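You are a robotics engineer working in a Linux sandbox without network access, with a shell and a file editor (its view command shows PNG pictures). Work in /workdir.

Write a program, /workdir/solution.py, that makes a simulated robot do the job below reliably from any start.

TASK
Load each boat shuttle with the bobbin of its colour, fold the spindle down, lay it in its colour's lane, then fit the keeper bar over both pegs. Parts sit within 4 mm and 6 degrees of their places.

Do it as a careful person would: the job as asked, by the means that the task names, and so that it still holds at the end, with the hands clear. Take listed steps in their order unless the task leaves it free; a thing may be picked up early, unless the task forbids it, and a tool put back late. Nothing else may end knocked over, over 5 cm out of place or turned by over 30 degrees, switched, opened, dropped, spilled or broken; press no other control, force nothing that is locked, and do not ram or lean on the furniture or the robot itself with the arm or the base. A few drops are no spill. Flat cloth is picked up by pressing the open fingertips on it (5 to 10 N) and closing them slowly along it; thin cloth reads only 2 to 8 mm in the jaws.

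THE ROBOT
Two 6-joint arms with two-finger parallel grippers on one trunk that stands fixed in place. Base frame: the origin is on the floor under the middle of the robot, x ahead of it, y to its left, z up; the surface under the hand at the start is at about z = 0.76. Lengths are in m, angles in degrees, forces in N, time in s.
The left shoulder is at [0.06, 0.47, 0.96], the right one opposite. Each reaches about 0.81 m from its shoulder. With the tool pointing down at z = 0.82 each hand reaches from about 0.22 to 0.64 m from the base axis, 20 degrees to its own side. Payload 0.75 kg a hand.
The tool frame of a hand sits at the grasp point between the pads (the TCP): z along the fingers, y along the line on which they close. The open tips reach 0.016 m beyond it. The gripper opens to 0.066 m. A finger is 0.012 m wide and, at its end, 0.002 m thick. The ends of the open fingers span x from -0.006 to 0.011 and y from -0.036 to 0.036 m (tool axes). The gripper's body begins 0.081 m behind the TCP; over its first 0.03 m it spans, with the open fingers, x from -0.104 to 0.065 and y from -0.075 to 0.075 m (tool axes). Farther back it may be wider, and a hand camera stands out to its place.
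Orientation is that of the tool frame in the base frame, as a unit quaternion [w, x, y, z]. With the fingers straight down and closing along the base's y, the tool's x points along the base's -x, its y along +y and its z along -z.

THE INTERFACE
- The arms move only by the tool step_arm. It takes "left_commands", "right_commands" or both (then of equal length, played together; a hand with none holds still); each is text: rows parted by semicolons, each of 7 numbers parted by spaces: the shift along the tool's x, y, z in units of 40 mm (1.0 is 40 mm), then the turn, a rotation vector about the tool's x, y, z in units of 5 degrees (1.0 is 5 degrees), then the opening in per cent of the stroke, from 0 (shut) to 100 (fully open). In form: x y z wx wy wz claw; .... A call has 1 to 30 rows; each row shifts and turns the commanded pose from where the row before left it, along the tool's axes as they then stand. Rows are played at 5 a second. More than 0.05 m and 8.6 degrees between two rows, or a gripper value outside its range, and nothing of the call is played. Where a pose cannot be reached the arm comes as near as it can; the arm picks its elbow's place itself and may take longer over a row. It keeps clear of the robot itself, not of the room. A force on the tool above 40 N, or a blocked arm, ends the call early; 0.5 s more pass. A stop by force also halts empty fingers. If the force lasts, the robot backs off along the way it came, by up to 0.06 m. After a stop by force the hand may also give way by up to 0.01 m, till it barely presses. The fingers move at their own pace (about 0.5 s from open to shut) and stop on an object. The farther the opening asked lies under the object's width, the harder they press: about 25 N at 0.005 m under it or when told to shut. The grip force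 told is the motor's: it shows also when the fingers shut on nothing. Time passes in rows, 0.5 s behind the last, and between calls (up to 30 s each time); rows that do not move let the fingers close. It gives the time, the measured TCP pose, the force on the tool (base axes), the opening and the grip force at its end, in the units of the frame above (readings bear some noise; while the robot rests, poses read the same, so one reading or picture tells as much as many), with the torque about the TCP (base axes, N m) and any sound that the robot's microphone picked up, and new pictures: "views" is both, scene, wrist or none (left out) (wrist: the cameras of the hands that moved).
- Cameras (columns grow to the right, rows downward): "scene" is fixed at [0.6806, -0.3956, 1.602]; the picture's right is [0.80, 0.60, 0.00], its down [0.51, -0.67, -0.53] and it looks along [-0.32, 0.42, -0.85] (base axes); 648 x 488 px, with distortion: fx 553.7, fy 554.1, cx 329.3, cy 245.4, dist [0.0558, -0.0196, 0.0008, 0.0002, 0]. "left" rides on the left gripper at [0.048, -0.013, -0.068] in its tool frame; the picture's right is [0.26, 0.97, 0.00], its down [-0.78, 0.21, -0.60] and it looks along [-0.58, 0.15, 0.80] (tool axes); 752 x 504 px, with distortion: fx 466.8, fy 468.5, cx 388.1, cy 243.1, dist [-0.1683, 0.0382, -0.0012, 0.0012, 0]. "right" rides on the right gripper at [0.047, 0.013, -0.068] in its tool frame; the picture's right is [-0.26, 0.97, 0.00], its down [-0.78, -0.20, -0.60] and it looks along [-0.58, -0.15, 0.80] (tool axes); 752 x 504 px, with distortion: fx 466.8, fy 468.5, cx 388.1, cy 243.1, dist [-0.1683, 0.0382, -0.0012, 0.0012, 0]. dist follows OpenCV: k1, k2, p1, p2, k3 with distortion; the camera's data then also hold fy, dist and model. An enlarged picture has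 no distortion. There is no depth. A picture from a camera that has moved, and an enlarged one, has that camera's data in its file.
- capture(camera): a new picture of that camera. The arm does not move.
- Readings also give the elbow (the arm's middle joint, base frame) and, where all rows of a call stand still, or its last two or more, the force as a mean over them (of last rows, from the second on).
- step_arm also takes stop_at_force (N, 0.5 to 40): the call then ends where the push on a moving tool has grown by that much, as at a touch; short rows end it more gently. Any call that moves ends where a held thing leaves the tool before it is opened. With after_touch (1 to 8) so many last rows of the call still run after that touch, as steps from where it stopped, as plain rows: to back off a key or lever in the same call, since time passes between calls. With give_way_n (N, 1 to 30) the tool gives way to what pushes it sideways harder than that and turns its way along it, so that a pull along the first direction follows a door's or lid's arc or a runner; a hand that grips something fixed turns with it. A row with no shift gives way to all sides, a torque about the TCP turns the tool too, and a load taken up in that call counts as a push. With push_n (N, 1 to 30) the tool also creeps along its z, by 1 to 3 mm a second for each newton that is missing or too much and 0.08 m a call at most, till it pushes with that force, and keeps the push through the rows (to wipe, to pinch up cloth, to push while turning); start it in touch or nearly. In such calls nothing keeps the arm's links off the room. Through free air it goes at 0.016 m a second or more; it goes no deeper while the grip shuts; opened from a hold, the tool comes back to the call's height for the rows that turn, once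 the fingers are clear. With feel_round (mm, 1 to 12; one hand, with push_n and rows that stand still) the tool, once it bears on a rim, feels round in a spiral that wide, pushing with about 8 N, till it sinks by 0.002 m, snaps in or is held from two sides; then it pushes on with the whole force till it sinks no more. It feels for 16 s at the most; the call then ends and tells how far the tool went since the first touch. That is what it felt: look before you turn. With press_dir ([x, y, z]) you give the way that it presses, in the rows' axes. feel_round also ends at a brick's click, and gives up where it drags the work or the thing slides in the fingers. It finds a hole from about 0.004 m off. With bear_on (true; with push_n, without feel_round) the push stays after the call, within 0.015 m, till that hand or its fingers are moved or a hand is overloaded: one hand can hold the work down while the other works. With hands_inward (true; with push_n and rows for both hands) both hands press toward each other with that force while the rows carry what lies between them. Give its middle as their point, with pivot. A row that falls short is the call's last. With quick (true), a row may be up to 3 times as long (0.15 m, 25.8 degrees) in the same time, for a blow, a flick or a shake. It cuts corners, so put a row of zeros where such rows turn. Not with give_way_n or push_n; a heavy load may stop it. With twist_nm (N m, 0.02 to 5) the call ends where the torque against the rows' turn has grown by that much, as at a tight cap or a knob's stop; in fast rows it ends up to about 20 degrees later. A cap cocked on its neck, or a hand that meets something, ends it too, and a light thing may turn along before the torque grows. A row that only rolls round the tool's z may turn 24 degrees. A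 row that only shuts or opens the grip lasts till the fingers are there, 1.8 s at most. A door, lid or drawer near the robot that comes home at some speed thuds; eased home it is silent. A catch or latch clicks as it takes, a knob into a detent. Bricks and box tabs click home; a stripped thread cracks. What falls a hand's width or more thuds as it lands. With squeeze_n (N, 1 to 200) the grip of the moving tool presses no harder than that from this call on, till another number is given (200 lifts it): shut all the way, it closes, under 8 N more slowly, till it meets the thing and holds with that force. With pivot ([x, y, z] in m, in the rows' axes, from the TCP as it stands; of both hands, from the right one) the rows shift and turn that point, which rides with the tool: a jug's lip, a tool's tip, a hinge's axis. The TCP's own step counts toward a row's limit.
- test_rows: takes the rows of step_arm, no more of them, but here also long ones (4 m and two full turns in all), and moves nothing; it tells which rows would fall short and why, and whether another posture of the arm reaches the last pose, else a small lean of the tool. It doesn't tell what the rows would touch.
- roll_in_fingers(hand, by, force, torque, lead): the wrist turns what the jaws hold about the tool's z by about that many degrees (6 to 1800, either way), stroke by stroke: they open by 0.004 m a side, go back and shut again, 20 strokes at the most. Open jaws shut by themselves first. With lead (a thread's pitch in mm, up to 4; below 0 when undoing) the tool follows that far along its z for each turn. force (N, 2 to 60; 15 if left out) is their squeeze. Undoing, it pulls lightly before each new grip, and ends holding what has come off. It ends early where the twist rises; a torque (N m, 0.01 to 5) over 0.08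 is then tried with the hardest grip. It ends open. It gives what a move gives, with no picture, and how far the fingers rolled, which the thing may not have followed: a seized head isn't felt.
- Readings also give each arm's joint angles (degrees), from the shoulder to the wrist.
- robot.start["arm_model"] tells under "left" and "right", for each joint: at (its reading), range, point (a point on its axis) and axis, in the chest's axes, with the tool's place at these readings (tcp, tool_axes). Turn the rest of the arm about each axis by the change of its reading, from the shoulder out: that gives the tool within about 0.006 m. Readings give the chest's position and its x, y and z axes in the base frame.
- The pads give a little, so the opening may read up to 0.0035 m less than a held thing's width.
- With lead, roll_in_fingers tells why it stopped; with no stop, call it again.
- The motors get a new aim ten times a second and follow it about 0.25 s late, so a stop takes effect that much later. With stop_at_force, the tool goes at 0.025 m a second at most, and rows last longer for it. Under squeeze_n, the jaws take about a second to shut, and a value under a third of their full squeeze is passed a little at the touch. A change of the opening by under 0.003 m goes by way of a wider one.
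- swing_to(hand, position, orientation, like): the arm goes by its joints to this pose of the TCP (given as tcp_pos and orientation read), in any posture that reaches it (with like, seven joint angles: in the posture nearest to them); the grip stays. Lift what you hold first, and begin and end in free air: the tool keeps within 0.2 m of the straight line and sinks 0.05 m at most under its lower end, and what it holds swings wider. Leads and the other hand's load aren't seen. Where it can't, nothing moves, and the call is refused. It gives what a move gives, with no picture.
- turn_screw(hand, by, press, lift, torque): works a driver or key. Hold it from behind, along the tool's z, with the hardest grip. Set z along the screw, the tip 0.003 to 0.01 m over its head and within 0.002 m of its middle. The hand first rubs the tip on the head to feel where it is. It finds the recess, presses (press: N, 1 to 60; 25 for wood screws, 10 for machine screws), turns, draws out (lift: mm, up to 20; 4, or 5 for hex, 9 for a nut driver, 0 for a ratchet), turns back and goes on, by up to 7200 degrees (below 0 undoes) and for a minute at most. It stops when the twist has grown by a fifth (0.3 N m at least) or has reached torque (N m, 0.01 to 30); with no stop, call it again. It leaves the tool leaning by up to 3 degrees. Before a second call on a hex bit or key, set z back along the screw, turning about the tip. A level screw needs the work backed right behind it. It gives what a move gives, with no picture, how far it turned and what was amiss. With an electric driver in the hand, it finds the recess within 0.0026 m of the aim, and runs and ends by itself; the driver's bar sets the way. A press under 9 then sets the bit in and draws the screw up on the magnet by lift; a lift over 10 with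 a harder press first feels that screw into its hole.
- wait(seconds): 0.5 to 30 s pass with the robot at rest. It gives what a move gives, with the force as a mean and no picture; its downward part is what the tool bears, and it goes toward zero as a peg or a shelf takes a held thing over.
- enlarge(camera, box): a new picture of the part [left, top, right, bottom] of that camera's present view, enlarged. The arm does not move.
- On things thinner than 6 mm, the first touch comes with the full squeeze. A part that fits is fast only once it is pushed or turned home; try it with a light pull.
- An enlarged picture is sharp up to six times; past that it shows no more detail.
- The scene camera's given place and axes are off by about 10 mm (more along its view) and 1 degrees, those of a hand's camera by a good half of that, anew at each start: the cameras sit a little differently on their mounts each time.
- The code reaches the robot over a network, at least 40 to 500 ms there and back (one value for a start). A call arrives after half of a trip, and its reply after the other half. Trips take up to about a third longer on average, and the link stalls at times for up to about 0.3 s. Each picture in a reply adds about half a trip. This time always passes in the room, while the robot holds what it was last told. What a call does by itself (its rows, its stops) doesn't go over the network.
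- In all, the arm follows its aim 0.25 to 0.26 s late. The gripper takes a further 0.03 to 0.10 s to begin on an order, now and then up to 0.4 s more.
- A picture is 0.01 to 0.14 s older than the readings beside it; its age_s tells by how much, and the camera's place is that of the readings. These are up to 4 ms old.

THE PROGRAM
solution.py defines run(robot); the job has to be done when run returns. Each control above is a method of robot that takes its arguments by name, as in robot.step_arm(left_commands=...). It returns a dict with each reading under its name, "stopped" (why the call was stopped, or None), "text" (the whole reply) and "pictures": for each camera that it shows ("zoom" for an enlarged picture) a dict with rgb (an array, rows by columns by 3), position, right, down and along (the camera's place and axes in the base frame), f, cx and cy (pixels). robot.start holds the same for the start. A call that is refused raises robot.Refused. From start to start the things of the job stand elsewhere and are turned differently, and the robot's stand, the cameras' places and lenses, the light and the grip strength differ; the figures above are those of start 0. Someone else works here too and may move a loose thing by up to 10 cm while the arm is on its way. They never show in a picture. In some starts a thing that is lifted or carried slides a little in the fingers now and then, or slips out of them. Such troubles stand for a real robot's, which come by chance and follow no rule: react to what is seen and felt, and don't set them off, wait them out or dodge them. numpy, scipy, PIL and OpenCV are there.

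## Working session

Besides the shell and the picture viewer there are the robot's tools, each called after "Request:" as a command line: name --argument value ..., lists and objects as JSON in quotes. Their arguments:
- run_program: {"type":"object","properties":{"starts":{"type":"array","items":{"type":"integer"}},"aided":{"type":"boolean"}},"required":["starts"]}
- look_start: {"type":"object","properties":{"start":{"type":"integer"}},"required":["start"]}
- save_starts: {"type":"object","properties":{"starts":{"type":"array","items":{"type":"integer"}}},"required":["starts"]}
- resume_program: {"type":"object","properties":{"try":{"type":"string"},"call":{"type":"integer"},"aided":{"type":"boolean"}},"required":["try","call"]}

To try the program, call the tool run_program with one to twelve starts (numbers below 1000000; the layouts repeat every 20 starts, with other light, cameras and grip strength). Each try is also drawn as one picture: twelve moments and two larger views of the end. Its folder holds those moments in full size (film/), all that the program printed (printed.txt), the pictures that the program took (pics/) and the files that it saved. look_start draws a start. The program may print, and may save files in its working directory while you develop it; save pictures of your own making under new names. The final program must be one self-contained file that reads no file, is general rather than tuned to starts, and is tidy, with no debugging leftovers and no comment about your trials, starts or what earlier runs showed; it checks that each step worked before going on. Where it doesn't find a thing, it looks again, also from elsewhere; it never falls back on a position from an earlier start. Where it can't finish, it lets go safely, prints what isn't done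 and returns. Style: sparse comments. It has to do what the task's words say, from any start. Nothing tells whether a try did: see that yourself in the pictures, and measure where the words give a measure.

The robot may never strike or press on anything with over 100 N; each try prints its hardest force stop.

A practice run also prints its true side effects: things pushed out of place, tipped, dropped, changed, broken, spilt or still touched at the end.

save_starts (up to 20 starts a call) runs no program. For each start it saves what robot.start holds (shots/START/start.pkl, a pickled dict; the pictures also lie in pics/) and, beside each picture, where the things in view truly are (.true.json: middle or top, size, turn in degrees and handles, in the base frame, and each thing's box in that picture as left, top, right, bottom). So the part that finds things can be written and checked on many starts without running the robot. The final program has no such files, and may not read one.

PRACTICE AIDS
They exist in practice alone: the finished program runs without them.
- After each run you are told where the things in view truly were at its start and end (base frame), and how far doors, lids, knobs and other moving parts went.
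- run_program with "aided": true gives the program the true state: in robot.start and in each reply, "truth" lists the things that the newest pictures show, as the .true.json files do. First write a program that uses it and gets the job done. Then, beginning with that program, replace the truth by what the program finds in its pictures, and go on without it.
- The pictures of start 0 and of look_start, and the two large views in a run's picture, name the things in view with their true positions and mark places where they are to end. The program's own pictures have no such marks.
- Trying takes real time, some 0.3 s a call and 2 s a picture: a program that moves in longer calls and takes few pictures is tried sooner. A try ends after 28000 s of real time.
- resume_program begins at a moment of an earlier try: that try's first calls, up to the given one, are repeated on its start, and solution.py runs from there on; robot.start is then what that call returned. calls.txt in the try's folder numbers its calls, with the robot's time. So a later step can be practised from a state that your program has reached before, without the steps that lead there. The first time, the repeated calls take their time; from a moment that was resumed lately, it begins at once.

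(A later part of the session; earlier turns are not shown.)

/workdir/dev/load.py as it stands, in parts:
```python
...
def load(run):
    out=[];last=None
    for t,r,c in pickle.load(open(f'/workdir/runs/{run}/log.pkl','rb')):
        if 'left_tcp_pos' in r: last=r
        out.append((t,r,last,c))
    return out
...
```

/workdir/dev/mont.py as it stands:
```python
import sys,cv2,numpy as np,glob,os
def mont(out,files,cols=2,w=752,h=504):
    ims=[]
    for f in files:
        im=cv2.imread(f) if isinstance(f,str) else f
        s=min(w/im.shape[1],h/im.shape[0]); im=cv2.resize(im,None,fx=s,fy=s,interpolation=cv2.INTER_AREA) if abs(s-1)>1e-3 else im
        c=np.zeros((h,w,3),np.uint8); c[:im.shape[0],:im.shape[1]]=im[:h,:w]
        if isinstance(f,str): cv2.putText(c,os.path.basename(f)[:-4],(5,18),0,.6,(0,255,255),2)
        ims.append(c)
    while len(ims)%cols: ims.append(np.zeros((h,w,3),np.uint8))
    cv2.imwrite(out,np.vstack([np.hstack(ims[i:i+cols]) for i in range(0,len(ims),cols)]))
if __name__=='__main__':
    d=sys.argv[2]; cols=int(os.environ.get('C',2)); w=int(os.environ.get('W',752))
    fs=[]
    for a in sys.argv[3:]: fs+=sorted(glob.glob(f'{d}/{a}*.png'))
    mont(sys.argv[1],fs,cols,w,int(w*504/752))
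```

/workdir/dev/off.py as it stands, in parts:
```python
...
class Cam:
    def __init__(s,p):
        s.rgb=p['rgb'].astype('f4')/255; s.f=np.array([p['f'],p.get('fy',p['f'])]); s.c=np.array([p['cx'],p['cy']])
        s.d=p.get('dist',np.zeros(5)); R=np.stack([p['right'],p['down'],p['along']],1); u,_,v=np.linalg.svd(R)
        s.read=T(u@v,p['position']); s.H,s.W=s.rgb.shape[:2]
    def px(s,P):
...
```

View /workdir/v/a.png

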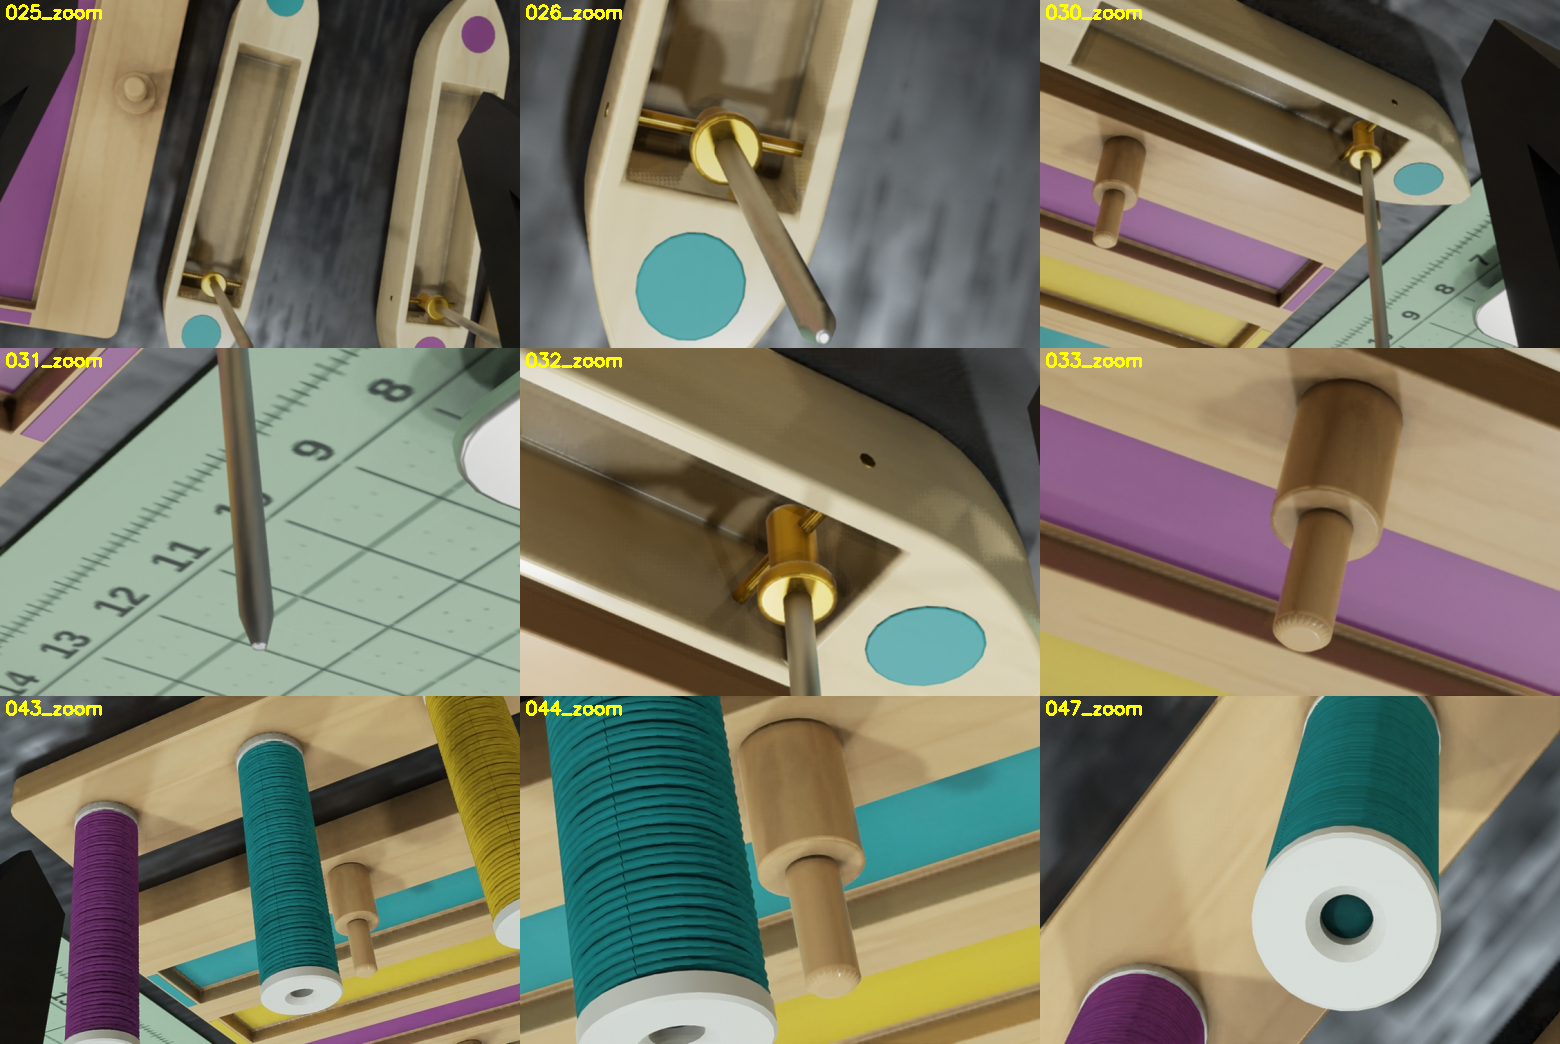

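View /workdir/v/b.png

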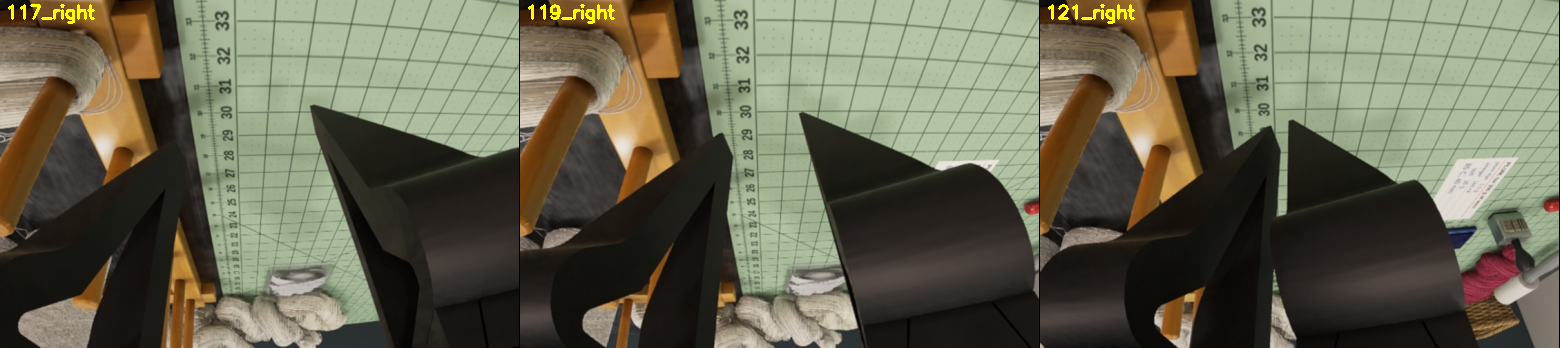

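```bash
cd /workdir && cat > dev/p1_base.py <<'EOF'
"""Loads three boat shuttles, lays them in their lanes and fits the keeper bar.

One Kalman filter holds the calibration of arms and cameras and the pose of every
part. It is fed by fitting the parts' edges to the pictures.
"""
import itertools

import cv2
import numpy as np
from scipy.linalg import block_diag
from scipy.ndimage import gaussian_filter1d
from scipy.spatial.transform import Rotation

MM = 1e-3
DEG = np.pi / 180
TABLE = 0.76
X, Y, Z = np.eye(3)
DICE = np.random.default_rng(0)


class Setback(Exception):
    """A step did not work."""


# ---------------------------------------------------------------- geometry

def turn(vector):
    return cv2.Rodrigues(np.asarray(vector, float))[0]


def turn_vector(rotation):
    return Rotation.from_matrix(rotation).as_rotvec()


def frame(position=(0, 0, 0), rotation=np.eye(3)):
    pose = np.eye(4)
    pose[:3, :3], pose[:3, 3] = rotation, position
    return pose


def shift(x=0.0, y=0.0, z=0.0):
    return frame(np.array([x, y, z]) * MM)


def spin(vector):
    return frame(rotation=turn(vector))


def twist(six):
    return frame(six[:3], turn(six[3:]))


def twists(sixes):
    poses = np.tile(np.eye(4), (len(sixes), 1, 1))
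    poses[:, :3, :3] = Rotation.from_rotvec(sixes[:, 3:]).as_matrix()
    poses[:, :3, 3] = sixes[:, :3]
    return poses


def untwist(pose):
    return np.r_[pose[:3, 3], turn_vector(pose[:3, :3])]


def inverse(pose):
    return frame(-pose[:3, :3].T @ pose[:3, 3], pose[:3, :3].T)


def adjoint(pose):
    rotation = pose[:3, :3]
    return np.block([[rotation, np.cross(pose[:3, 3], rotation.T).T], [np.zeros((3, 3)), rotation]])


def carry(pose, points):
    return np.asarray(points) @ pose[:3, :3].T + pose[:3, 3]


def gap(goal, pose):
    """Shift and turn, in the base axes, that lead from pose to goal."""
    return np.r_[goal[:3, 3] - pose[:3, 3], turn_vector(goal[:3, :3] @ pose[:3, :3].T)]


def raised(pose, height):
    return shift(z=height) @ pose


def length(vectors):
    return np.linalg.norm(vectors, axis=-1)


def unit(vectors):
    return vectors / (length(vectors)[..., None] + 1e-12)


def heading(vector):
    return np.arctan2(vector[1], vector[0])


def pointing(azimuth, tilt=0.0):
    """Tool axes for fingers that point down and lean by tilt towards the azimuth."""
    return spin(Z * azimuth) @ spin(-Y * tilt) @ spin(Y * np.pi)


def doubt(shifts, turns):
    """Covariance of a pose from its spreads in mm and degrees."""
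    return np.diag(np.r_[np.ones(3) * shifts * MM, np.ones(3) * turns * DEG] ** 2)


def ramp(values, zero, one):
    return np.clip((values - zero) / (one - zero), 0, 1)


# ---------------------------------------------------------------- convex solids of eight corners

FACES = [(0, 1, 2), (4, 5, 6), (0, 1, 4), (2, 3, 6), (0, 2, 4), (1, 3, 5)]


def wedge(low, high):
    """Solid between two level rectangles, each (x0, x1, y0, y1, z) in mm."""
    return np.array([(end[i], end[2 + j], end[4]) for i in (0, 1) for j in (0, 1) for end in (low, high)]) * MM


def block(x0, x1, y0, y1, z0, z1):
    return wedge((x0, x1, y0, y1, z0), (x0, x1, y0, y1, z1))


def post(x, radius, z0, z1):
    return block(x - radius, x + radius, -radius, radius, z0, z1)


def planes(solids):
    a, b, c = np.moveaxis(solids[:, FACES], 2, 0)
    normals = unit(np.cross(b - a, c - a))
    normals *= np.sign(np.sum((a - solids.mean(1, keepdims=True)) * normals, -1, keepdims=True))
    return normals, np.sum(normals * a, -1)


def skin(solids, step=9 * MM):
    """Points all over the surfaces of the solids."""
    points = []
    for solid in solids:
        marks = [np.linspace(0, 1, int(length(solid[k] - solid[0]) / step) + 2) for k in (4, 2, 1)]
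        grid = np.array(list(itertools.product(*marks)))
        grid = grid[((grid == 0) | (grid == 1)).any(1)]
        shares = [np.where(corner, grid, 1 - grid).prod(1) for corner in itertools.product((0, 1), repeat=3)]
        points.append(np.transpose(shares) @ solid)
    return np.concatenate(points)


def room(points, solids):
    """Least distance of the points from the solids; below zero if one is inside."""
    normals, offsets = planes(solids)
    heights = (points @ normals.reshape(-1, 3).T - offsets.ravel()).reshape(len(points), len(solids), 6)
    return heights.max(2).min(initial=1.0)


def hidden(eye, points, solids):
    normals, offsets = planes(solids)
    rays = points - eye
    rates = (rays @ normals.reshape(-1, 3).T).reshape(len(points), len(solids), 6) + 1e-12
    meets = (offsets - normals @ eye) / rates
    enters = np.where(rates < 0, meets, 0).max(2)
    leaves = np.minimum(np.where(rates > 0, meets, 1).min(2), 1 - MM / length(rays)[:, None])
    return (enters < leaves).any(1)
EOF
cat > dev/p2_parts.py <<'EOF'


# ---------------------------------------------------------------- the filter

class Belief:
    """Joint covariance of all estimated frames."""

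    def __init__(self):
        self.nodes = []
        self.covariance = np.zeros((0, 0))

    def enrol(self, node, spread):
        self.nodes.append(node)
        self.covariance = block_diag(self.covariance, spread)
        return slice(len(self.covariance) - 6, len(self.covariance))

    def relation(self, node, origin):
        """Pose of node seen from origin, and its change (in node's axes) with the state."""
        return inverse(origin.pose) @ node.pose, adjoint(inverse(node.pose)) @ (node.sway() - origin.sway())

    def spread(self, node, origin):
        change = self.relation(node, origin)[1]
        return change @ self.covariance @ change.T

    def surprise(self, node, origin, seen, weight):
        expected, change = self.relation(node, origin)
        rows, miss = weight @ change, weight @ untwist(inverse(expected) @ seen)
        return miss @ np.linalg.solve(rows @ self.covariance @ rows.T + np.eye(6), miss)

    def observe(self, node, origin, seen, weight):
        """Iterated update with a measured pose; weight is the root of its information."""
        total = np.zeros(len(self.covariance))
        for _ in range(3):
            expected, change = self.relation(node, origin)
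            rows, miss = weight @ change, weight @ untwist(inverse(expected) @ seen)
            gain = np.linalg.solve(rows @ self.covariance @ rows.T + np.eye(6), rows @ self.covariance).T
            step = gain @ (miss + rows @ total) - total
            total += step
            for other in self.nodes:
                other.correct(step[other.slot])
        kept = np.eye(len(total)) - gain @ rows
        self.covariance = kept @ self.covariance @ kept.T + gain @ gain.T + np.diag((0.04 * total) ** 2)


class Node:
    """A frame whose place on its parent is estimated."""

    def __init__(self, belief, spread, parent=None, local=np.eye(4)):
        self.belief, self.parent, self.local = belief, parent, local
        self.slot = belief.enrol(self, spread)

    @property
    def pose(self):
        return self.local if self.parent is None else self.parent.pose @ self.local

    def sway(self):
        """Twist of this frame, in the base axes, per unit of each state."""
        change = np.zeros((6, len(self.belief.covariance))) if self.parent is None else self.parent.sway()
        change[:, self.slot] += self.own_sway()
        return change

    def own_sway(self):
        return adjoint(self.pose)

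    def correct(self, error):
        self.local = self.local @ twist(error)

    def loosen(self, spread):
        self.belief.covariance[self.slot, self.slot] += spread

    def reset(self, parent, local, spread):
        self.parent, self.local = parent, local
        self.belief.covariance[self.slot] = self.belief.covariance[:, self.slot] = 0
        self.loosen(spread)

    def attach(self, parent, spread):
        """From now on the frame rides on parent."""
        mapping = np.eye(len(self.belief.covariance))
        self.local, mapping[self.slot] = self.belief.relation(self, parent)
        self.belief.covariance = mapping @ self.belief.covariance @ mapping.T
        self.parent = parent
        self.loosen(spread)

    def rides_on(self, node):
        return self is node or self.parent is not None and self.parent.rides_on(node)


# ---------------------------------------------------------------- the parts, in mm from the bottom centre

COLOURS = ("yellow", "teal", "purple")
CONTRASTS = {"teal": (-1, .5, .5), "purple": (.4, -1, .6), "yellow": (.3, .7, -1),
             "dark": (-.33, -.34, -.33), "white": (.1, .1, .8), "any": (0, 0, 0)}


def ring(x, z, radius, count=24):
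    angles = np.arange(count) * 2 * np.pi / count
    normals = np.c_[np.cos(angles), np.sin(angles), np.zeros(count)]
    return np.array([x, 0, z]) + radius * normals, normals, np.cross(Z, normals)


def border(centre, half_x, half_y, step=5, corner=2):
    points, normals = [], []
    for normal, distance, half in ((X, half_x, half_y), (-X, half_x, half_y), (Y, half_y, half_x), (-Y, half_y, half_x)):
        count = max(1, round(2 * (half - corner) / step))
        places = ((np.arange(count) + 0.5) / count * 2 - 1) * (half - corner)
        points.append(centre + normal * distance + np.outer(places, np.cross(Z, normal)))
        normals.append(np.tile(normal, (count, 1)))
    normals = np.concatenate(normals)
    return np.concatenate(points), normals, np.cross(Z, normals)


def flanks(x, radius, z0, z1, count, eye):
    """Outline of an upright rod as seen from the eye."""
    towards = (eye - X * x) * (1, 1, 0)
    share = min(radius / length(towards), 0.99)
    sides = [side * np.cross(Z, unit(towards)) * np.sqrt(1 - share ** 2) + unit(towards) * share for side in (1, -1)]
    normals = np.repeat(sides, count, 0)
    heights = np.tile(np.linspace(z0, z1, count), 2)
    return X * x + np.outer(heights, Z) + radius * normals, normals, np.tile(Z, (2 * count, 1))


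def facing(edge, eye):
    return np.sum(unit(eye - edge[0]) * edge[1], 1)


def lattice(xs, ys, zs):
    return np.array(list(itertools.product(xs, ys, zs)), float)


class Part(Node):
    """edges(eye) yields (edge, what is stronger inside it, which of its points show);
    probes() yields (points, tint, weight), where a weight below zero asks for another tint."""
    rests = ((np.eye(4), 0),)
    flips = (np.eye(4),)
    round = False

    def __init__(self, belief, colour=None):
        super().__init__(belief, doubt(0, 0))
        self.colour, self.found = colour, False
        self.name = f"{colour or ''} {type(self).__name__.lower()}".strip()
        self.skin = skin(self.solids)


class Shuttle(Part):
    solids = np.array([block(-72, 72, -18, 18, 0, 26), block(-85, 85, -14, 14, 0, 26), block(-95, 95, -8, 8, 0, 26)])
    flips = (np.eye(4), spin(Z * np.pi))
    hinge = shift(-52, 0, 16)

    def edges(self, eye):
        for x in (-74, 74):
            yield ring(x, 26.4, 8.1), self.colour, True
        yield border((-5.05, 0, 26), 55.25, 14), "dark", True
        xs = np.r_[np.arange(2, 55, 6), 66, 75, 83, 91]
        widths = np.r_[np.full(9, 17.9), 17.5, 15.05, 11.3, 6]
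        slopes = np.r_[np.zeros(9), .16, .37, .56, .72]
        for end, side in itertools.product((1, -1), repeat=2):
            normals = unit(np.c_[end * slopes, np.full(len(xs), side), 0 * xs])
            edge = np.c_[end * xs, side * widths, np.full(len(xs), 26)], normals, np.cross(Z, normals)
            yield edge, "any", facing(edge, eye) < -0.03

    def probes(self):
        for x in (-74, 74):
            yield np.r_[ring(x, 26, 2, 2)[0], ring(x, 26, 5.5, 6)[0]], self.colour, 1
            yield ring(x, 26, 11, 8)[0], self.colour, -0.7
        yield np.r_[lattice((-88, -63, 57, 88), (0,), (26,)), lattice((-45, -15, 15, 45), (-16, 16), (26,))], "wood", 0.7


class Spindle(Part):
    """Its frame lies in the hinge, with z along the rod."""
    solids = np.array([post(0, 2, 10, 98)])
    tip = 98
    collar = 11

    def edges(self, eye):
        yield flanks(0, 1.95, 18, 90, 16, eye), "any", True

    def probes(self):
        return ()


class Bobbin(Part):
    solids = np.array([post(0, 10, 0, 84)])
    rests = ((np.eye(4), 0), (np.eye(4), 12), (spin(Y * np.pi / 2), 10.5), (spin(Y * np.pi / 2), 25))
    round = True

    def edges(self, eye):
        yield flanks(0, 10.1, 8, 76, 18, eye), self.colour, True
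        for end, neck, outwards in ((0, 4, -1), (84, 80, 1)):
            slant = unit(eye - Z * end)[2] * outwards
            rim = ring(0, end - 0.4 * outwards, 10.4, 32)
            front = facing(rim, eye)
            if slant > 0.15:
                yield rim, "white", front < -0.1
                yield ring(0, neck, 10.5, 32), "not " + self.colour, front > 0.15
            if slant < -0.15:
                yield rim, "white", front > 0.15
                yield ring(0, neck, 10.1, 32), self.colour, front > 0.15
            if slant > 0.6:
                yield ring(0, end - 1.5 * outwards, 3, 12), "dark", True

    def probes(self):
        yield lattice((7,), (-6.5, 0, 6.5), (10, 25, 42, 59, 72)), self.colour, 1
        yield lattice((0,), (-14, 14), (10, 25, 42, 59, 74)), self.colour, -0.8
        yield np.r_[lattice((-5, 5), (-5, 5), (84,)), lattice((11,), (-3, 3), (-3,))], self.colour, -1
        yield lattice((-5, 5), (-5, 5), (84,)), "white", 0.8


class Rack(Part):
    lanes = {"purple": -56, "yellow": 0, "teal": 56}
    pegs = (-97, 97)
    floor, top, shoulder, pin = 10, 17, 39, 59
    solids = np.array([block(-110, 110, -104, 104, 0, 16.5)]
                      + [post(x, *size) for x in pegs for size in ((8, 17, 39), (4, 39, 59))])

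    def edges(self, eye):
        for colour, x in self.lanes.items():
            for y in (-100.5, 100.5):
                yield border((x, y, 17.3), 18, 2.5), colour, True
            rim = border((x, 0, 17), 19, 96.2, 8, 4)
            yield rim, "dark", facing(rim, eye) < -0.2
            felt, normals, tangents = border((x, 0, 10.3), 15.9, 93.1, 8, 5)
            covered = np.sum((eye - felt) * normals, 1) * 6.7 / max(eye[2] - 10.3, 1) - 3.1
            yield (felt - normals * np.maximum(covered, 0)[:, None], normals, tangents), colour, True
        outline = border((0, 0, 17), 110, 104, 8, 7)
        yield outline, "any", facing(outline, eye) < -0.03
        for x in self.pegs:
            yield flanks(x, 7.9, 20, 36, 4, eye), "any", True
            yield flanks(x, 3.9, 44, 55, 4, eye), "any", True

    def probes(self):
        for colour, x in self.lanes.items():
            yield lattice((x - 9, x + 9), (-85, -40, 0, 40, 85), (12,)), colour, 1
            yield lattice((x - 13, x + 13), (-100.5, 100.5), (17,)), colour, 1
            yield np.r_[lattice((x - 23, x + 23), (-80, 80), (17,)), lattice((x,), (-108, 108), (17,))], colour, -1
        yield lattice((-104, -82, -28, 28, 82, 104), (-97, -45, 45, 97), (17,)), "wood", 0.7


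class Bar(Part):
    solids = np.array([block(-110, 110, -10, 10, 0, 14)])

    def edges(self, eye):
        for x in Rack.pegs:
            yield ring(x, 14, 4.9, 16), "any", True
        top, bottom = (border((0, 0, z), 110, 10, 5, 4) for z in (13.8, 0.2))
        yield top, "any", facing(top, eye) < -0.03
        yield bottom, "any", facing(bottom, eye) > 0.1

    def probes(self):
        yield np.r_[lattice(range(-84, 85, 28), (-6, 6), (14,)), lattice((-106, 106), (-4, 4), (14,))], "brown", 1
        yield np.r_[lattice(range(-96, 97, 32), (-19, 19), (7,)), lattice((-119, 119), (-4, 4), (7,))], "brown", -1
EOF
cat > dev/p3_view.py <<'EOF'


# ---------------------------------------------------------------- pictures

TINTS = ("teal", "purple", "yellow", "wood", "brown", "white")


def camera_pose(picture):
    axes = np.transpose([picture["right"], picture["down"], picture["along"]])
    return frame(picture["position"], Rotation.from_matrix(axes).as_matrix())


def tint_maps(rgb):
    """How well each pixel has each of the TINTS, from -1 to 1."""
    hue, saturation, value = cv2.split(cv2.cvtColor(cv2.GaussianBlur(rgb, (0, 0), 0.8), cv2.COLOR_RGB2HSV))
    lit = ramp(value, 0.04, 0.1)

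    def tint(hues, saturations):
        return np.interp(hue, hues, (0, 1, 1, 0)) * np.interp(saturation, saturations, (0, 1, 1, 0)) * lit

    maps = (tint((155, 167, 192, 205), (.14, .26, 1, 2)),
            tint((275, 292, 330, 345), (.12, .22, 1, 2)),
            tint((37, 43, 60, 70), (.36, .5, 1, 2)),
            tint((24, 30, 50, 60), (.05, .13, .55, .7)) * ramp(value, .15, .3),
            tint((5, 14, 28, 33), (.18, .3, 1, 2)),
            ramp(saturation, .25, .15) * ramp(value, .35, .5))
    return np.array([cv2.GaussianBlur(2 * m - 1, (0, 0), 1) for m in maps], np.float32)


class View:
    """A picture. Poses are given in its camera's frame."""

    def __init__(self, picture, camera, arm_solids):
        self.rgb = picture["rgb"].astype(np.float32) / 255
        self.camera = camera
        self.focal = np.array([picture["f"], picture.get("fy", picture["f"])])
        self.centre = np.array([picture["cx"], picture["cy"]])
        self.distortion = picture.get("dist", np.zeros(5))
        self.size = np.array(self.rgb.shape[1::-1])
        self.tints = tint_maps(self.rgb)
        pixels = lattice(range(0, self.size[0], 12), range(0, self.size[1], 12), (0,))[:, :2]
        rays = carry(camera.pose, self.rays(pixels) * 3)
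        covered = hidden(camera.pose[:3, 3], rays, arm_solids).reshape(-1, -(-self.size[1] // 12)).T
        self.tints *= 1 - cv2.resize(covered.astype(np.float32), self.size)

    def project(self, points):
        k1, k2, p1, p2, _ = self.distortion
        x, y = (np.clip(points[..., k] / np.maximum(points[..., 2], MM), -1.5, 1.5) for k in (0, 1))
        r = x * x + y * y
        gain = 1 + r * (k1 + r * k2)
        return np.stack([x * gain + 2 * p1 * x * y + p2 * (r + 2 * x * x),
                         y * gain + 2 * p2 * x * y + p1 * (r + 2 * y * y)], -1) * self.focal + self.centre

    def rays(self, pixels):
        rays = np.c_[(pixels - self.centre) / self.focal, np.ones(len(pixels))]
        for _ in range(6):
            rays[:, :2] += (pixels - self.project(rays)) / self.focal
        return rays

    def shows(self, points):
        pixels = self.project(points)
        return (points[:, 2] > 20 * MM) & (pixels > 4).all(1) & (pixels < self.size - 5).all(1)

    def likeness(self, part, poses):
        """How well the tints in the picture agree with the part at each pose, up to 1."""
        groups = list(part.probes())
        points = np.concatenate([g[0] for g in groups]) * MM
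        tints = np.concatenate([[TINTS.index(g[1])] * len(g[0]) for g in groups])
        weights = np.concatenate([[g[2]] * len(g[0]) for g in groups])
        axes, origins = poses[:, :3, :3], poses[:, :3, 3]
        if part.round:
            side = unit(np.cross(origins, axes[:, :, 2]))
            axes = np.stack([np.cross(side, axes[:, :, 2]), side, axes[:, :, 2]], 2)
        pixels = np.rint(self.project(points @ axes.transpose(0, 2, 1) + origins[:, None])).astype(int)
        inside = np.clip(pixels, 0, self.size - 1)
        values = self.tints[tints, inside[..., 1], inside[..., 0]] * (inside == pixels).all(2)
        return values @ weights / np.abs(weights).sum()

    def sift(self, part, poses, spread, count):
        """The likeliest few distinct poses, after climbing from the best of those given."""
        poses = poses[np.argsort(-self.likeness(part, poses))[:60]]
        for scale in (1, 0.6, 0.35, 0.2):
            steps = DICE.multivariate_normal(np.zeros(6), spread * scale ** 2, (len(poses), 40))
            steps[:, 0] = 0
            trials = poses[:, None] @ twists(steps.reshape(-1, 6)).reshape(len(poses), -1, 4, 4)
            scores = self.likeness(part, trials.reshape(-1, 4, 4)).reshape(len(poses), -1)
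            poses = trials[np.arange(len(poses)), scores.argmax(1)]
        chosen = []
        for pose in poses[np.argsort(-scores.max(1))]:
            if all(length(pose[:3, 3] - other[:3, 3]) > 6 * MM for other in chosen):
                chosen.append(pose)
        return chosen[:count]

    def scatter(self, part, count=12000):
        """Resting poses that put some probe of the part on some pixel of that probe's tint."""
        groups = [g for g in part.probes() if g[2] == 1]
        eye, poses = self.camera.pose[:3, 3], [np.zeros((0, 4, 4))]
        for (points, tint, _), (rest, height) in itertools.product(groups, part.rests):
            pixels = np.argwhere(self.tints[TINTS.index(tint)] > 0)[:, ::-1]
            if len(pixels):
                share = count * 3 // (len(groups) * len(part.rests))
                rays = self.rays(DICE.choice(pixels, share)) @ self.camera.pose[:3, :3].T
                trials = twists(np.outer(DICE.uniform(-np.pi, np.pi, share), np.r_[0, 0, 0, Z])) @ rest
                offsets = np.einsum("nij,nj->ni", trials[:, :3, :3], DICE.choice(points, share) * MM)
                depths = (TABLE + height * MM + offsets[:, 2] - eye[2]) / np.minimum(rays[:, 2], -1e-6)
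                trials[:, :3, 3] = eye + rays * depths[:, None] - offsets
                poses.append(trials[(np.abs(trials[:, :2, 3] - (0.48, 0.1)) < (0.24, 0.62)).all(1)])
        return inverse(self.camera.pose) @ np.concatenate(poses)

    def outline(self, part, pose, solids):
        """Points, normals, tangents and contrasts of the part's edges that show."""
        rows = []
        for edge, contrast, shown in part.edges(inverse(pose)[:3, 3] / MM):
            weights = np.array(CONTRASTS[contrast.split()[-1]]) * (-1 if " " in contrast else 1)
            rows.append(np.c_[edge[0] * MM, edge[1], edge[2], np.tile(weights, (len(edge[0]), 1))][
                np.broadcast_to(shown, len(edge[0]))])
        rows = np.concatenate(rows)
        points = carry(pose, rows[:, :3])
        return np.split(rows[self.shows(points) & ~hidden(np.zeros(3), points, solids)], 4, 1)

    def trace(self, pose, outline, reach):
        """Looks across each edge point for the real edge: its place, its normal and whether it is there."""
        points, normals, tangents, contrasts = outline
        pixels = self.project(carry(pose, points))
        along = unit(self.project(carry(pose, points + 1e-4 * tangents)) - pixels)
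        across = along[:, ::-1] * (1, -1)
        across *= np.sign(np.sum((self.project(carry(pose, points + 1e-4 * normals)) - pixels) * across, 1))[:, None]
        steps = np.arange(-reach - 3, reach + 3.01, 0.5)
        grid = (pixels[:, None, None] + steps[:, None, None] * across[:, None, None]
                + np.arange(-2, 3)[:, None] * along[:, None, None]).astype(np.float32)
        samples = cv2.remap(self.rgb, grid.reshape(len(points), -1, 2), None, cv2.INTER_CUBIC,
                            borderMode=cv2.BORDER_REPLICATE)
        slopes = -2 * gaussian_filter1d(samples.reshape(*grid.shape[:3], 3).mean(2), 1.6, axis=1, order=1)
        strength = np.where(contrasts.any(1)[:, None], np.sum(slopes * contrasts[:, None], 2), 0.58 * length(slopes))
        peaks = (strength >= np.roll(strength, 1, 1)) & (strength > np.roll(strength, -1, 1)) & (np.abs(steps) <= reach)
        best = np.where(peaks, strength * np.exp(-0.8 * (steps / reach) ** 2), -1).argmax(1).clip(1, len(steps) - 2)
        before, peak, after = (strength[np.arange(len(points)), best + k] for k in (-1, 0, 1))
        offsets = steps[best] + 0.25 * (before - after) / np.minimum(before - 2 * peak + after, -1e-9)
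        return pixels + offsets[:, None] * across, across, peaks[np.arange(len(points)), best] & (peak > 0.01)

    def fit(self, part, guess, spread, solids):
        """Pulls the part's edges onto those in the picture."""
        error, prior = np.zeros(6), np.linalg.inv(spread)
        scale = self.focal[0] * MM / max(length(guess[:3, 3]), 0.08)
        for reach in np.maximum(np.array([4, 3, 2, 1.2, 0.7, 0.7]) * scale, [4, 4, 3, 2.5, 2, 2]):
            pose = guess @ twist(error)
            outline = self.outline(part, pose, solids)
            points = outline[0]
            if len(points) < 16:
                return Sighting(pose)
            pixels, across, there = self.trace(pose, outline, reach)
            for _ in range(3):
                pose = guess @ twist(error)
                misses = np.sum((pixels - self.project(carry(pose, points + 1e-5 * np.r_[[0 * X], np.eye(3)][:, None])))
                                * across, 2)
                pulls = (misses[0] - misses[1:]).T / 1e-5
                change = np.c_[pulls, np.cross(points, pulls)]
                weights = there / (1 + (misses[0] / (0.25 * reach)) ** 2) / (0.25 * reach) ** 2 * min(1, 40 / len(points))
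                information = change.T @ (change * weights[:, None])
                error += np.linalg.solve(information + prior, change.T @ (weights * misses[0]) - prior @ error)
        hits = there & (np.abs(misses[0]) < 0.35 * reach)
        return Sighting(guess @ twist(error), information, hits.sum(), len(hits))


class Sighting:
    """A fitted pose, with how many of the part's edge points were met."""

    def __init__(self, pose, information=np.zeros((6, 6)), hits=0, points=0):
        self.pose, self.hits, self.points = pose, hits, points
        self.share = hits / max(points, 1)
        floor = doubt(0.12, 0.06) + block_diag(np.outer(*[inverse(pose)[:3, 3] * 0.002] * 2), np.zeros((3, 3)))
        values, vectors = np.linalg.eigh(np.linalg.solve(np.eye(6) + information @ floor, information))
        self.weight = np.sqrt(np.maximum(values, 0))[:, None] * vectors.T
EOF
```

```text
(no output)
```

```bash
cd /workdir && cat > dev/p4_arm.py <<'EOF'


# ---------------------------------------------------------------- arms

JOINTS = [0, 1, 3, 4, 5, 6]
OPEN = 66
FRICTION = np.array([.35, .6, .48, .35, .3, .4]) * DEG
SAG = np.array([0, 0, -.22, 0, .08, 0]) * DEG


class Linkage(Node):
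    """An arm's six joints. Its state is their zero offsets."""

    def __init__(self, belief, model, chest):
        super().__init__(belief, np.diag((np.array([1, 1, 1, 3, 3, 3]) * DEG) ** 2), Node(belief, doubt(9, 0.05)))
        self.zero = np.radians(model["at"])[JOINTS]
        self.limits = np.radians(model["range"])[JOINTS]
        self.axes = unit(np.array(model["axis"])[JOINTS])
        self.pivots = np.array(model["point"])[JOINTS] + chest
        self.end = frame(model["tcp"] + chest, Rotation.from_matrix(np.transpose(model["tool_axes"])).as_matrix())
        self.offsets, self.angles = np.zeros(6), self.zero
        self.correct(np.zeros(6))

    def chain(self, angles):
        """Tool pose, joint axes and joint places of the ideal arm."""
        pose, axes, pivots = np.eye(4), [], []
        for axis, pivot, angle in zip(self.axes, self.pivots, angles - self.zero):
            axes.append(pose[:3, :3] @ axis)
            pivots.append(carry(pose, pivot))
            rotation = turn(axis * angle)
            pose = pose @ frame(pivot - rotation @ pivot, rotation)
        return pose @ self.end, np.array(axes), np.array(pivots)

    def jacobian(self, angles):
        pose, axes, pivots = self.chain(angles)
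        return pose, np.r_[np.cross(axes, pose[:3, 3] - pivots).T, axes.T]

    def own_sway(self):
        _, axes, pivots = self.chain(self.angles + self.offsets)
        return adjoint(self.parent.pose) @ np.r_[np.cross(pivots, axes).T, axes.T]

    def correct(self, error):
        self.offsets = self.offsets + error
        self.local = self.chain(self.angles + self.offsets)[0]

    def read(self, angles, tool):
        """Takes the joint readings, refined by the finer reading of the tool's pose."""
        pose, jacobian = self.jacobian(angles)
        trust = np.r_[[1 / (0.07 * MM)] * 3, [1 / (0.05 * DEG)] * 3]
        rows = np.r_[jacobian * trust[:, None], np.eye(6) / (0.04 * DEG)]
        self.angles = angles + np.linalg.lstsq(rows, np.r_[gap(tool, pose) * trust, np.zeros(6)], rcond=None)[0]
        self.correct(np.zeros(6))

    def tool_at(self, angles):
        return self.parent.pose @ self.chain(angles + self.offsets)[0]

    def solve(self, goal, angles):
        """Joint readings that put the real tool at the goal, or None."""
        goal, angles = inverse(self.parent.pose) @ goal, angles + self.offsets
        for _ in range(20):
            pose, jacobian = self.jacobian(angles)
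            error = gap(goal, pose)
            if np.abs(error).max() < 1e-5:
                angles = (angles - self.offsets + np.pi) % (2 * np.pi) - np.pi
                return angles if self.slack(angles) > 0 else None
            step = np.linalg.solve(jacobian.T @ jacobian + 1e-5 * np.eye(6), jacobian.T @ error)
            angles = angles + step / max(1, np.abs(step).max() / 0.5)
        return None

    def slack(self, angles):
        """How far the posture is from joint limits, a straight elbow and a straight wrist."""
        return min((angles - self.limits[:, 0]).min() - 4 * DEG, (self.limits[:, 1] - angles).min() - 4 * DEG,
                   angles[2] - 24 * DEG, angles[4] - 14 * DEG)


def finger_solids(opening):
    y = opening / 2
    finger = np.array([wedge((-13, 15, y, y + 14, -14), (-6, 7, y, y + 2, 16)),
                       wedge((-26, 27, y, y + 30, -62), (-13, 15, y, y + 14, -14)),
                       block(12, 32, y, y + 34, -62, -35)])
    return np.r_[finger, finger * (1, -1, 1)]


def link_solid(start, end, radius):
    axes = Rotation.align_vectors([end - start], [Z])[0].as_matrix()
    return carry(frame(start, axes), post(0, radius, 0, length(end - start) / MM))


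class Arm:
    def __init__(self, robot, belief, side):
        self.robot, self.side, start = robot, side, robot.start
        self.linkage = Linkage(belief, start["arm_model"][side], np.array(start["chest position"]))
        self.tool = Node(belief, doubt(0, 0), self.linkage)
        self.read(start)
        mount = inverse(self.tool.pose) @ camera_pose(start["pictures"][side])
        self.camera = Node(belief, doubt(7, 0.7), self.tool, mount)
        y = mount[1, 3] / MM
        self.body = np.array([block(38, 72, y - 17, y + 17, -86, -52), block(-35, 65, -75, 75, -135, -81),
                              block(-104, -35, -40, 40, -170, -95), block(-45, 45, -45, 45, -245, -135)])
        self.home = self.aim = self.linkage.angles
        self.claw = 100

    def read(self, reply):
        self.reply = reply
        axes = Rotation.from_quat(np.roll(reply[self.side + "_orientation"], -1)).as_matrix()
        self.linkage.read(np.radians(reply[self.side + "_joint angles"])[JOINTS], frame(reply[self.side + "_tcp_pos"], axes))
        self.tool.reset(self.linkage, np.eye(4), doubt(0.15, 0.04))
        self.opening = reply[self.side + "_grip_width"] / MM

    def solids(self, angles=None, opening=None):
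        """Six solids for the fingers, four for the hand and two for the arm, in the base frame."""
        angles = self.linkage.angles if angles is None else angles
        tool, _, pivots = self.linkage.chain(angles + self.linkage.offsets)
        hand = carry(tool, np.r_[finger_solids(self.opening if opening is None else opening), self.body])
        links = [link_solid(pivots[2], pivots[4], 40), link_solid(pivots[1], pivots[2], 45)]
        return carry(self.linkage.parent.pose, np.r_[hand, links])
EOF
cat > dev/p5_world.py <<'EOF'


# ---------------------------------------------------------------- what is where

class World:
    def __init__(self, robot):
        self.robot, self.belief = robot, Belief()
        self.arms = [Arm(robot, self.belief, side) for side in ("left", "right")]
        self.overview = robot.start["pictures"]["scene"]
        self.scene_camera = Node(self.belief, doubt((8, 8, 16), 1), local=camera_pose(self.overview))
        self.rack, self.bar = Rack(self.belief), Bar(self.belief)
        self.shuttles, self.spindles, self.bobbins = (
            {colour: kind(self.belief, colour) for colour in COLOURS} for kind in (Shuttle, Spindle, Bobbin))
        self.loose = [self.rack, *self.shuttles.values(), *self.bobbins.values(), self.bar]
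        self.parts = self.loose + list(self.spindles.values())

    def holder(self, part):
        return next((arm for arm in self.arms if part.rides_on(arm.tool)), None)

    def arm_solids(self, camera):
        return np.concatenate([arm.solids()[:6 if camera is arm.camera else None] for arm in self.arms])

    def study(self, picture, camera, wanted=()):
        """Updates all parts in the picture, hunts for those wanted, and gives the ones seen."""
        view = View(picture, camera, self.arm_solids(camera))
        order = sorted(self.loose, key=lambda part: part not in wanted and part is not self.rack)
        return [part for part in order if self.locate(view, part, part in wanted)]

    def locate(self, view, part, hunt):
        to_camera = inverse(view.camera.pose)
        others = [carry(p.pose, p.solids) for p in self.parts if p.found and p is not part]
        solids = carry(to_camera, np.concatenate(others + [self.arm_solids(view.camera)]))
        best = None
        if part.found:
            expected, spread = to_camera @ part.pose, self.belief.spread(part, view.camera)
            if view.shows(carry(expected, part.skin)).mean() > 0.1:
                drift = doubt(4, 5) if self.holder(part) else doubt((5, 5, 1.5), (1, 1, 3))
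                draws = expected @ twists(DICE.multivariate_normal(np.zeros(6), 2 * spread + drift, 3000))
                guesses = [expected] + view.sift(part, draws, (spread + drift) / 9, 2)
                best = self.best_fit(view, part, guesses, spread + doubt(3, 2), solids)
        if best is None and hunt:
            draws = view.scatter(part)
            guesses = view.sift(part, draws, doubt((4, 4, 2), 2), 5) if len(draws) else []
            guesses = [guess @ flip for guess in guesses for flip in part.flips]
            best = self.best_fit(view, part, guesses, doubt(4, 2), solids, anew=True)
            if best is not None:
                self.discover(part, view.camera.pose @ best.pose)
        if best is None:
            return False
        if self.belief.surprise(part, view.camera, best.pose, best.weight) > 30:
            part.loosen(doubt(4, 5) if self.holder(part) else doubt((10, 10, 2), (2, 2, 6)))
        self.belief.observe(part, view.camera, best.pose, best.weight)
        return True

    def best_fit(self, view, part, guesses, spread, solids, anew=False):
        sightings = [view.fit(part, guess, spread, solids) for guess in guesses]
        sightings = [s for s in sightings if s.share > 0.6 and view.likeness(part, s.pose[None])[0] > (0.35 if anew else 0.05)]
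        return max(sightings, key=lambda s: s.hits - s.points / 2, default=None)

    def discover(self, part, pose):
        """Starts a part afresh, resting on the table or on something near its height."""
        rest, height = min(part.rests, key=lambda r: abs(abs(r[0][2, 2]) - abs(pose[2, 2])) + abs(TABLE + r[1] * MM - pose[2, 3]))
        along = pose[:3, 2] if abs(rest[2, 2]) < 0.5 else pose[:3, 0]
        level = frame((*pose[:2, 3], TABLE + height * MM)) @ spin(Z * heading(along)) @ rest
        part.reset(None, level, doubt((30, 30, 6), (3, 3, 20)) if part.round else doubt((30, 30, 1), (0.5, 0.5, 20)))
        part.found = True
        if isinstance(part, Shuttle) and not self.spindles[part.colour].found:
            self.spindles[part.colour].reset(part, part.hinge, doubt(0.05, (0.05, 0.3, 0.05)))
            self.spindles[part.colour].found = True
EOF
cat > dev/lib.py <<'EOF'
import sys,glob,pickle,json,time,os
sys.path.insert(0,'/workdir/dev')
os.environ.setdefault('OMP_NUM_THREADS','1'); os.environ.setdefault('OPENBLAS_NUM_THREADS','1')
exec(compile(''.join(open(f).read() for f in sorted(glob.glob('/workdir/dev/p[0-9]_*.py'))),'/workdir/dev/all.py','exec'))
open('/workdir/dev/all.py','w').write(''.join(open(f).read() for f in sorted(glob.glob('/workdir/dev/p[0-9]_*.py'))))
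np.set_printoptions(precision=2,suppress=True,linewidth=220)
from mont import mont
class Fake:
    def __init__(s,start): s.start=start
def true_poses(things):
    out={}
    for t in things:
        n=t['name']; w=n.split()
        k=w[0]+' shuttle' if 'boat' in n else 'rack' if 'rack' in n else 'bar' if 'keeper' in n else w[0]+' bobbin' if 'bobbin' in n else None
        if k: out[k]=frame([*t['centre'][:2],t['foot_top_z'][0]],turn(Z*t['yaw']*DEG))
    return out
def overlay(world,view,parts=None,arms=True):
    im=np.ascontiguousarray((view.rgb**.8*255).astype('u1')[:,:,::-1]); ci=inverse(view.camera.pose)
    if arms:
        for s in carry(ci,world.arm_solids(view.camera)):
            for a,b in itertools.combinations(range(8),2):
                if bin(a^b).count('1')==1:
                    P=np.linspace(s[a],s[b],12); ok=P[:,2]>.01
                    if ok.sum()>1: cv2.polylines(im,[view.project(P[ok]).round().astype('i4')],False,(255,200,0),1)
    for p in parts or world.parts:
        if not p.found: continue
        so=carry(ci,np.concatenate([carry(o.pose,o.solids) for o in world.parts if o.found and o is not p]+[world.arm_solids(view.camera)]))
        pose=ci@p.pose; o=view.outline(p,pose,so)
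        if len(o[0])==0: continue
        sc=view.focal[0]*MM/max(length(pose[:3,3]),.08); reach=max(2,.7*sc)
        px,ac,th=view.trace(pose,o,reach); uv=view.project(carry(pose,o[0])); hit=th&(np.abs(((px-uv)*ac).sum(1))<.35*reach)
        for (u,v),h in zip(uv,hit): cv2.circle(im,(int(round(u)),int(round(v))),1,(0,255,0) if h else (0,0,255),-1)
    return im
EOF
cat > dev/t1.py <<'EOF'
from lib import *
ims=[]
for i in range(20):
    st=pickle.load(open(f'shots/{i}/start.pkl','rb')); w=World(Fake(st)); t=time.time()
    tr=true_poses(json.load(open(f'shots/{i}/pics/000_scene.true.json'))['things'])
    seen=w.study(st['pictures']['scene'],w.scene_camera,w.loose)
    s=''
    for p in w.loose:
        if p in seen and p.name in tr:
            g=gap(tr[p.name],p.pose); s+=' %s(%.0f,%.0f,%.0f;%.0f)'%(p.name[0]+p.name[-2],*g[:3]/MM,0 if p.round else g[5]/DEG)
        else: s+=' %s[%s]'%(p.name[0]+p.name[-2],'MISS' if p.name in tr else 'hid')
    print(i,'%.1fs'%(time.time()-t),s)
    ims.append(overlay(w,View(st['pictures']['scene'],w.scene_camera,w.arm_solids(w.scene_camera))))
mont('v/a.png',[ims[int(k)] for k in sys.argv[1:]],3,648,488)
EOF
python3 dev/t1.py 0 3 6 9 11 17
```

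```text
0 5.5s  rc(-5,-5,-0;0) yl(-6,-7,-0;-0) tl(-5,-7,0;0) pl(-6,-7,0;0) yi(-3,-7,0;0) ti(-0,-10,12;0) pi(-1,-9,11;0) ba(-4,-5,0;-180)
1 5.3s  rc(12,-6,-0;-1) yl(15,-7,0;1) tl(13,-6,0;0) pl(15,-6,0;0) yi(15,-14,10;0) ti(14,-15,12;0) pi(9,-6,1;0) ba(7,-5,0;-180)
2 5.2s  rc(-7,11,0;-1) yl(-3,9,-0;-1) tl(-4,11,0;-1) pl(-4,10,0;-1) yi(10,8,13;0) ti(11,9,12;0) pi(0,10,12;0) ba(-12,13,-0;-0)
3 4.7s  rc(4,-0,-0;0) yl(1,-2,0;0) tl(2,-0,0;1) pl(1,-2,0;1) yi(9,22,13;0) ti(7,20,12;0) pi(5,20,12;0) ba(2,1,-0;-177)
4 5.1s  rc(4,-18,-0;0) yl(4,-18,0;0) tl(4,-17,0;0) pl(5,-18,0;0) yi(6,-18,-0;0) ti(5,-18,0;0) pi(9,-19,12;0) ba(4,-16,0;-180)
5 4.4s  rc(5,-8,-0;-0) yl(6,-10,0;-1) tl(6,-9,0;-0) pl(6,-9,0;1) yi(13,-10,12;0) ti(11,-10,12;0) pi(5,-9,1;0) ba[MISS]
6 4.2s  rc(1,5,-0;-0) yl(2,5,0;-1) tl(1,5,0;-1) pl(1,5,0;-0) yi(10,15,14;0) ti(7,13,12;0) pi(6,12,12;0) ba(-2,5,0;-0)
7 3.9s  rc[MISS] yl(-7,4,0;-1) tl(-10,6,-0;-1) pl(-10,5,-0;-1) yi(-1,17,12;0) ti(-3,16,12;0) pi(-5,16,12;0) ba(-13,12,0;-0)
8 3.7s  rc(-4,-4,-0;-0) yl(-3,-5,-0;-0) tl(-3,-4,0;0) pl(-3,-4,0;0) yi(-3,-4,-1;0) ti(1,-7,13;0) pi(-0,-6,11;0) ba(-4,-3,0;0)
9 3.4s  rc(0,6,-0;0) yl(-1,8,0;-0) tl(-0,6,0;0) pl(-0,7,0;0) yi(11,22,13;0) ti(1,7,-0;0) pi(7,18,11;0) ba[MISS]
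10 3.6s  rc(0,-16,-0;-1) yl(5,-14,0;-1) tl(2,-14,0;-1) pl(4,-13,0;-1) yi(-0,-13,1;0) ti(-3,-17,-0;0) pi(-0,-15,2;0) ba(-9,-23,-0;-179)
11 3.3s  rc[MISS] yl(-11,-14,-0;-1) tl(-11,-11,0;-1) pl(-10,-12,0;-1) yi(-11,-9,-0;0) ti(-11,-14,13;0) pi(-13,-15,11;0) ba(-12,-7,0;179)
12 3.5s  rc(-5,11,-0;-1) yl(-1,7,0;-1) tl(-3,10,0;-1) pl(-2,9,0;-1) yi(2,8,12;0) ti(-8,12,0;0) pi(-8,11,0;0) ba(-10,12,-0;180)
13 3.5s  rc(-4,-20,-0;0) yl(-4,-24,-0;0) tl(-5,-22,0;0) pl(-4,-23,0;1) yi(-1,-28,12;0) ti(-4,-21,1;0) pi(-5,-21,0;0) ba(-6,-21,0;180)
14 3.7s  rc(-12,3,-0;0) yl(-15,-1,0;0) tl(-14,1,0;0) pl(-15,0,0;0) yi(-4,-5,10;0) ti(-10,3,1;0) pi(-6,-6,13;0) ba(-9,4,0;-180)
15 3.7s  rc(4,14,-0;-0) yl[MISS] tl(6,14,0;-1) pl(7,15,0;-1) yi(15,15,13;0) ti(12,13,12;0) pi(10,13,12;0) ba(-1,14,0;-1)
16 3.6s  rc(5,-12,-0;-0) yl(8,-17,-0;-1) tl(7,-14,0;-0) pl(8,-15,0;-1) yi(4,-12,-1;0) ti(8,-16,11;0) pi(8,-17,12;0) ba(2,-11,0;179)
17 3.7s  rc(-9,-5,-1;-1) yl(-8,-8,0;-0) tl(-9,-6,0;-0) pl(-8,-6,0;-0) yi(-11,-6,-0;0) ti(-11,-6,0;0) pi(-11,-6,-0;0) ba(-11,-5,1;179)
18 3.6s  rc(-3,-2,-0;-2) yl(4,-6,0;-1) tl(0,-3,0;-1) pl(2,-4,0;-1) yi(1,-5,11;0) ti(-1,-5,12;0) pi(-3,-7,11;0) ba(-10,-0,0;179)
19 3.5s  rc(8,-8,-0;-0) yl(7,-11,-0;-1) tl(8,-10,0;0) pl(8,-12,0;0) yi(10,-10,1;0) ti(9,-8,0;0) pi(16,-13,12;0) ba(9,-6,-0;0)
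```

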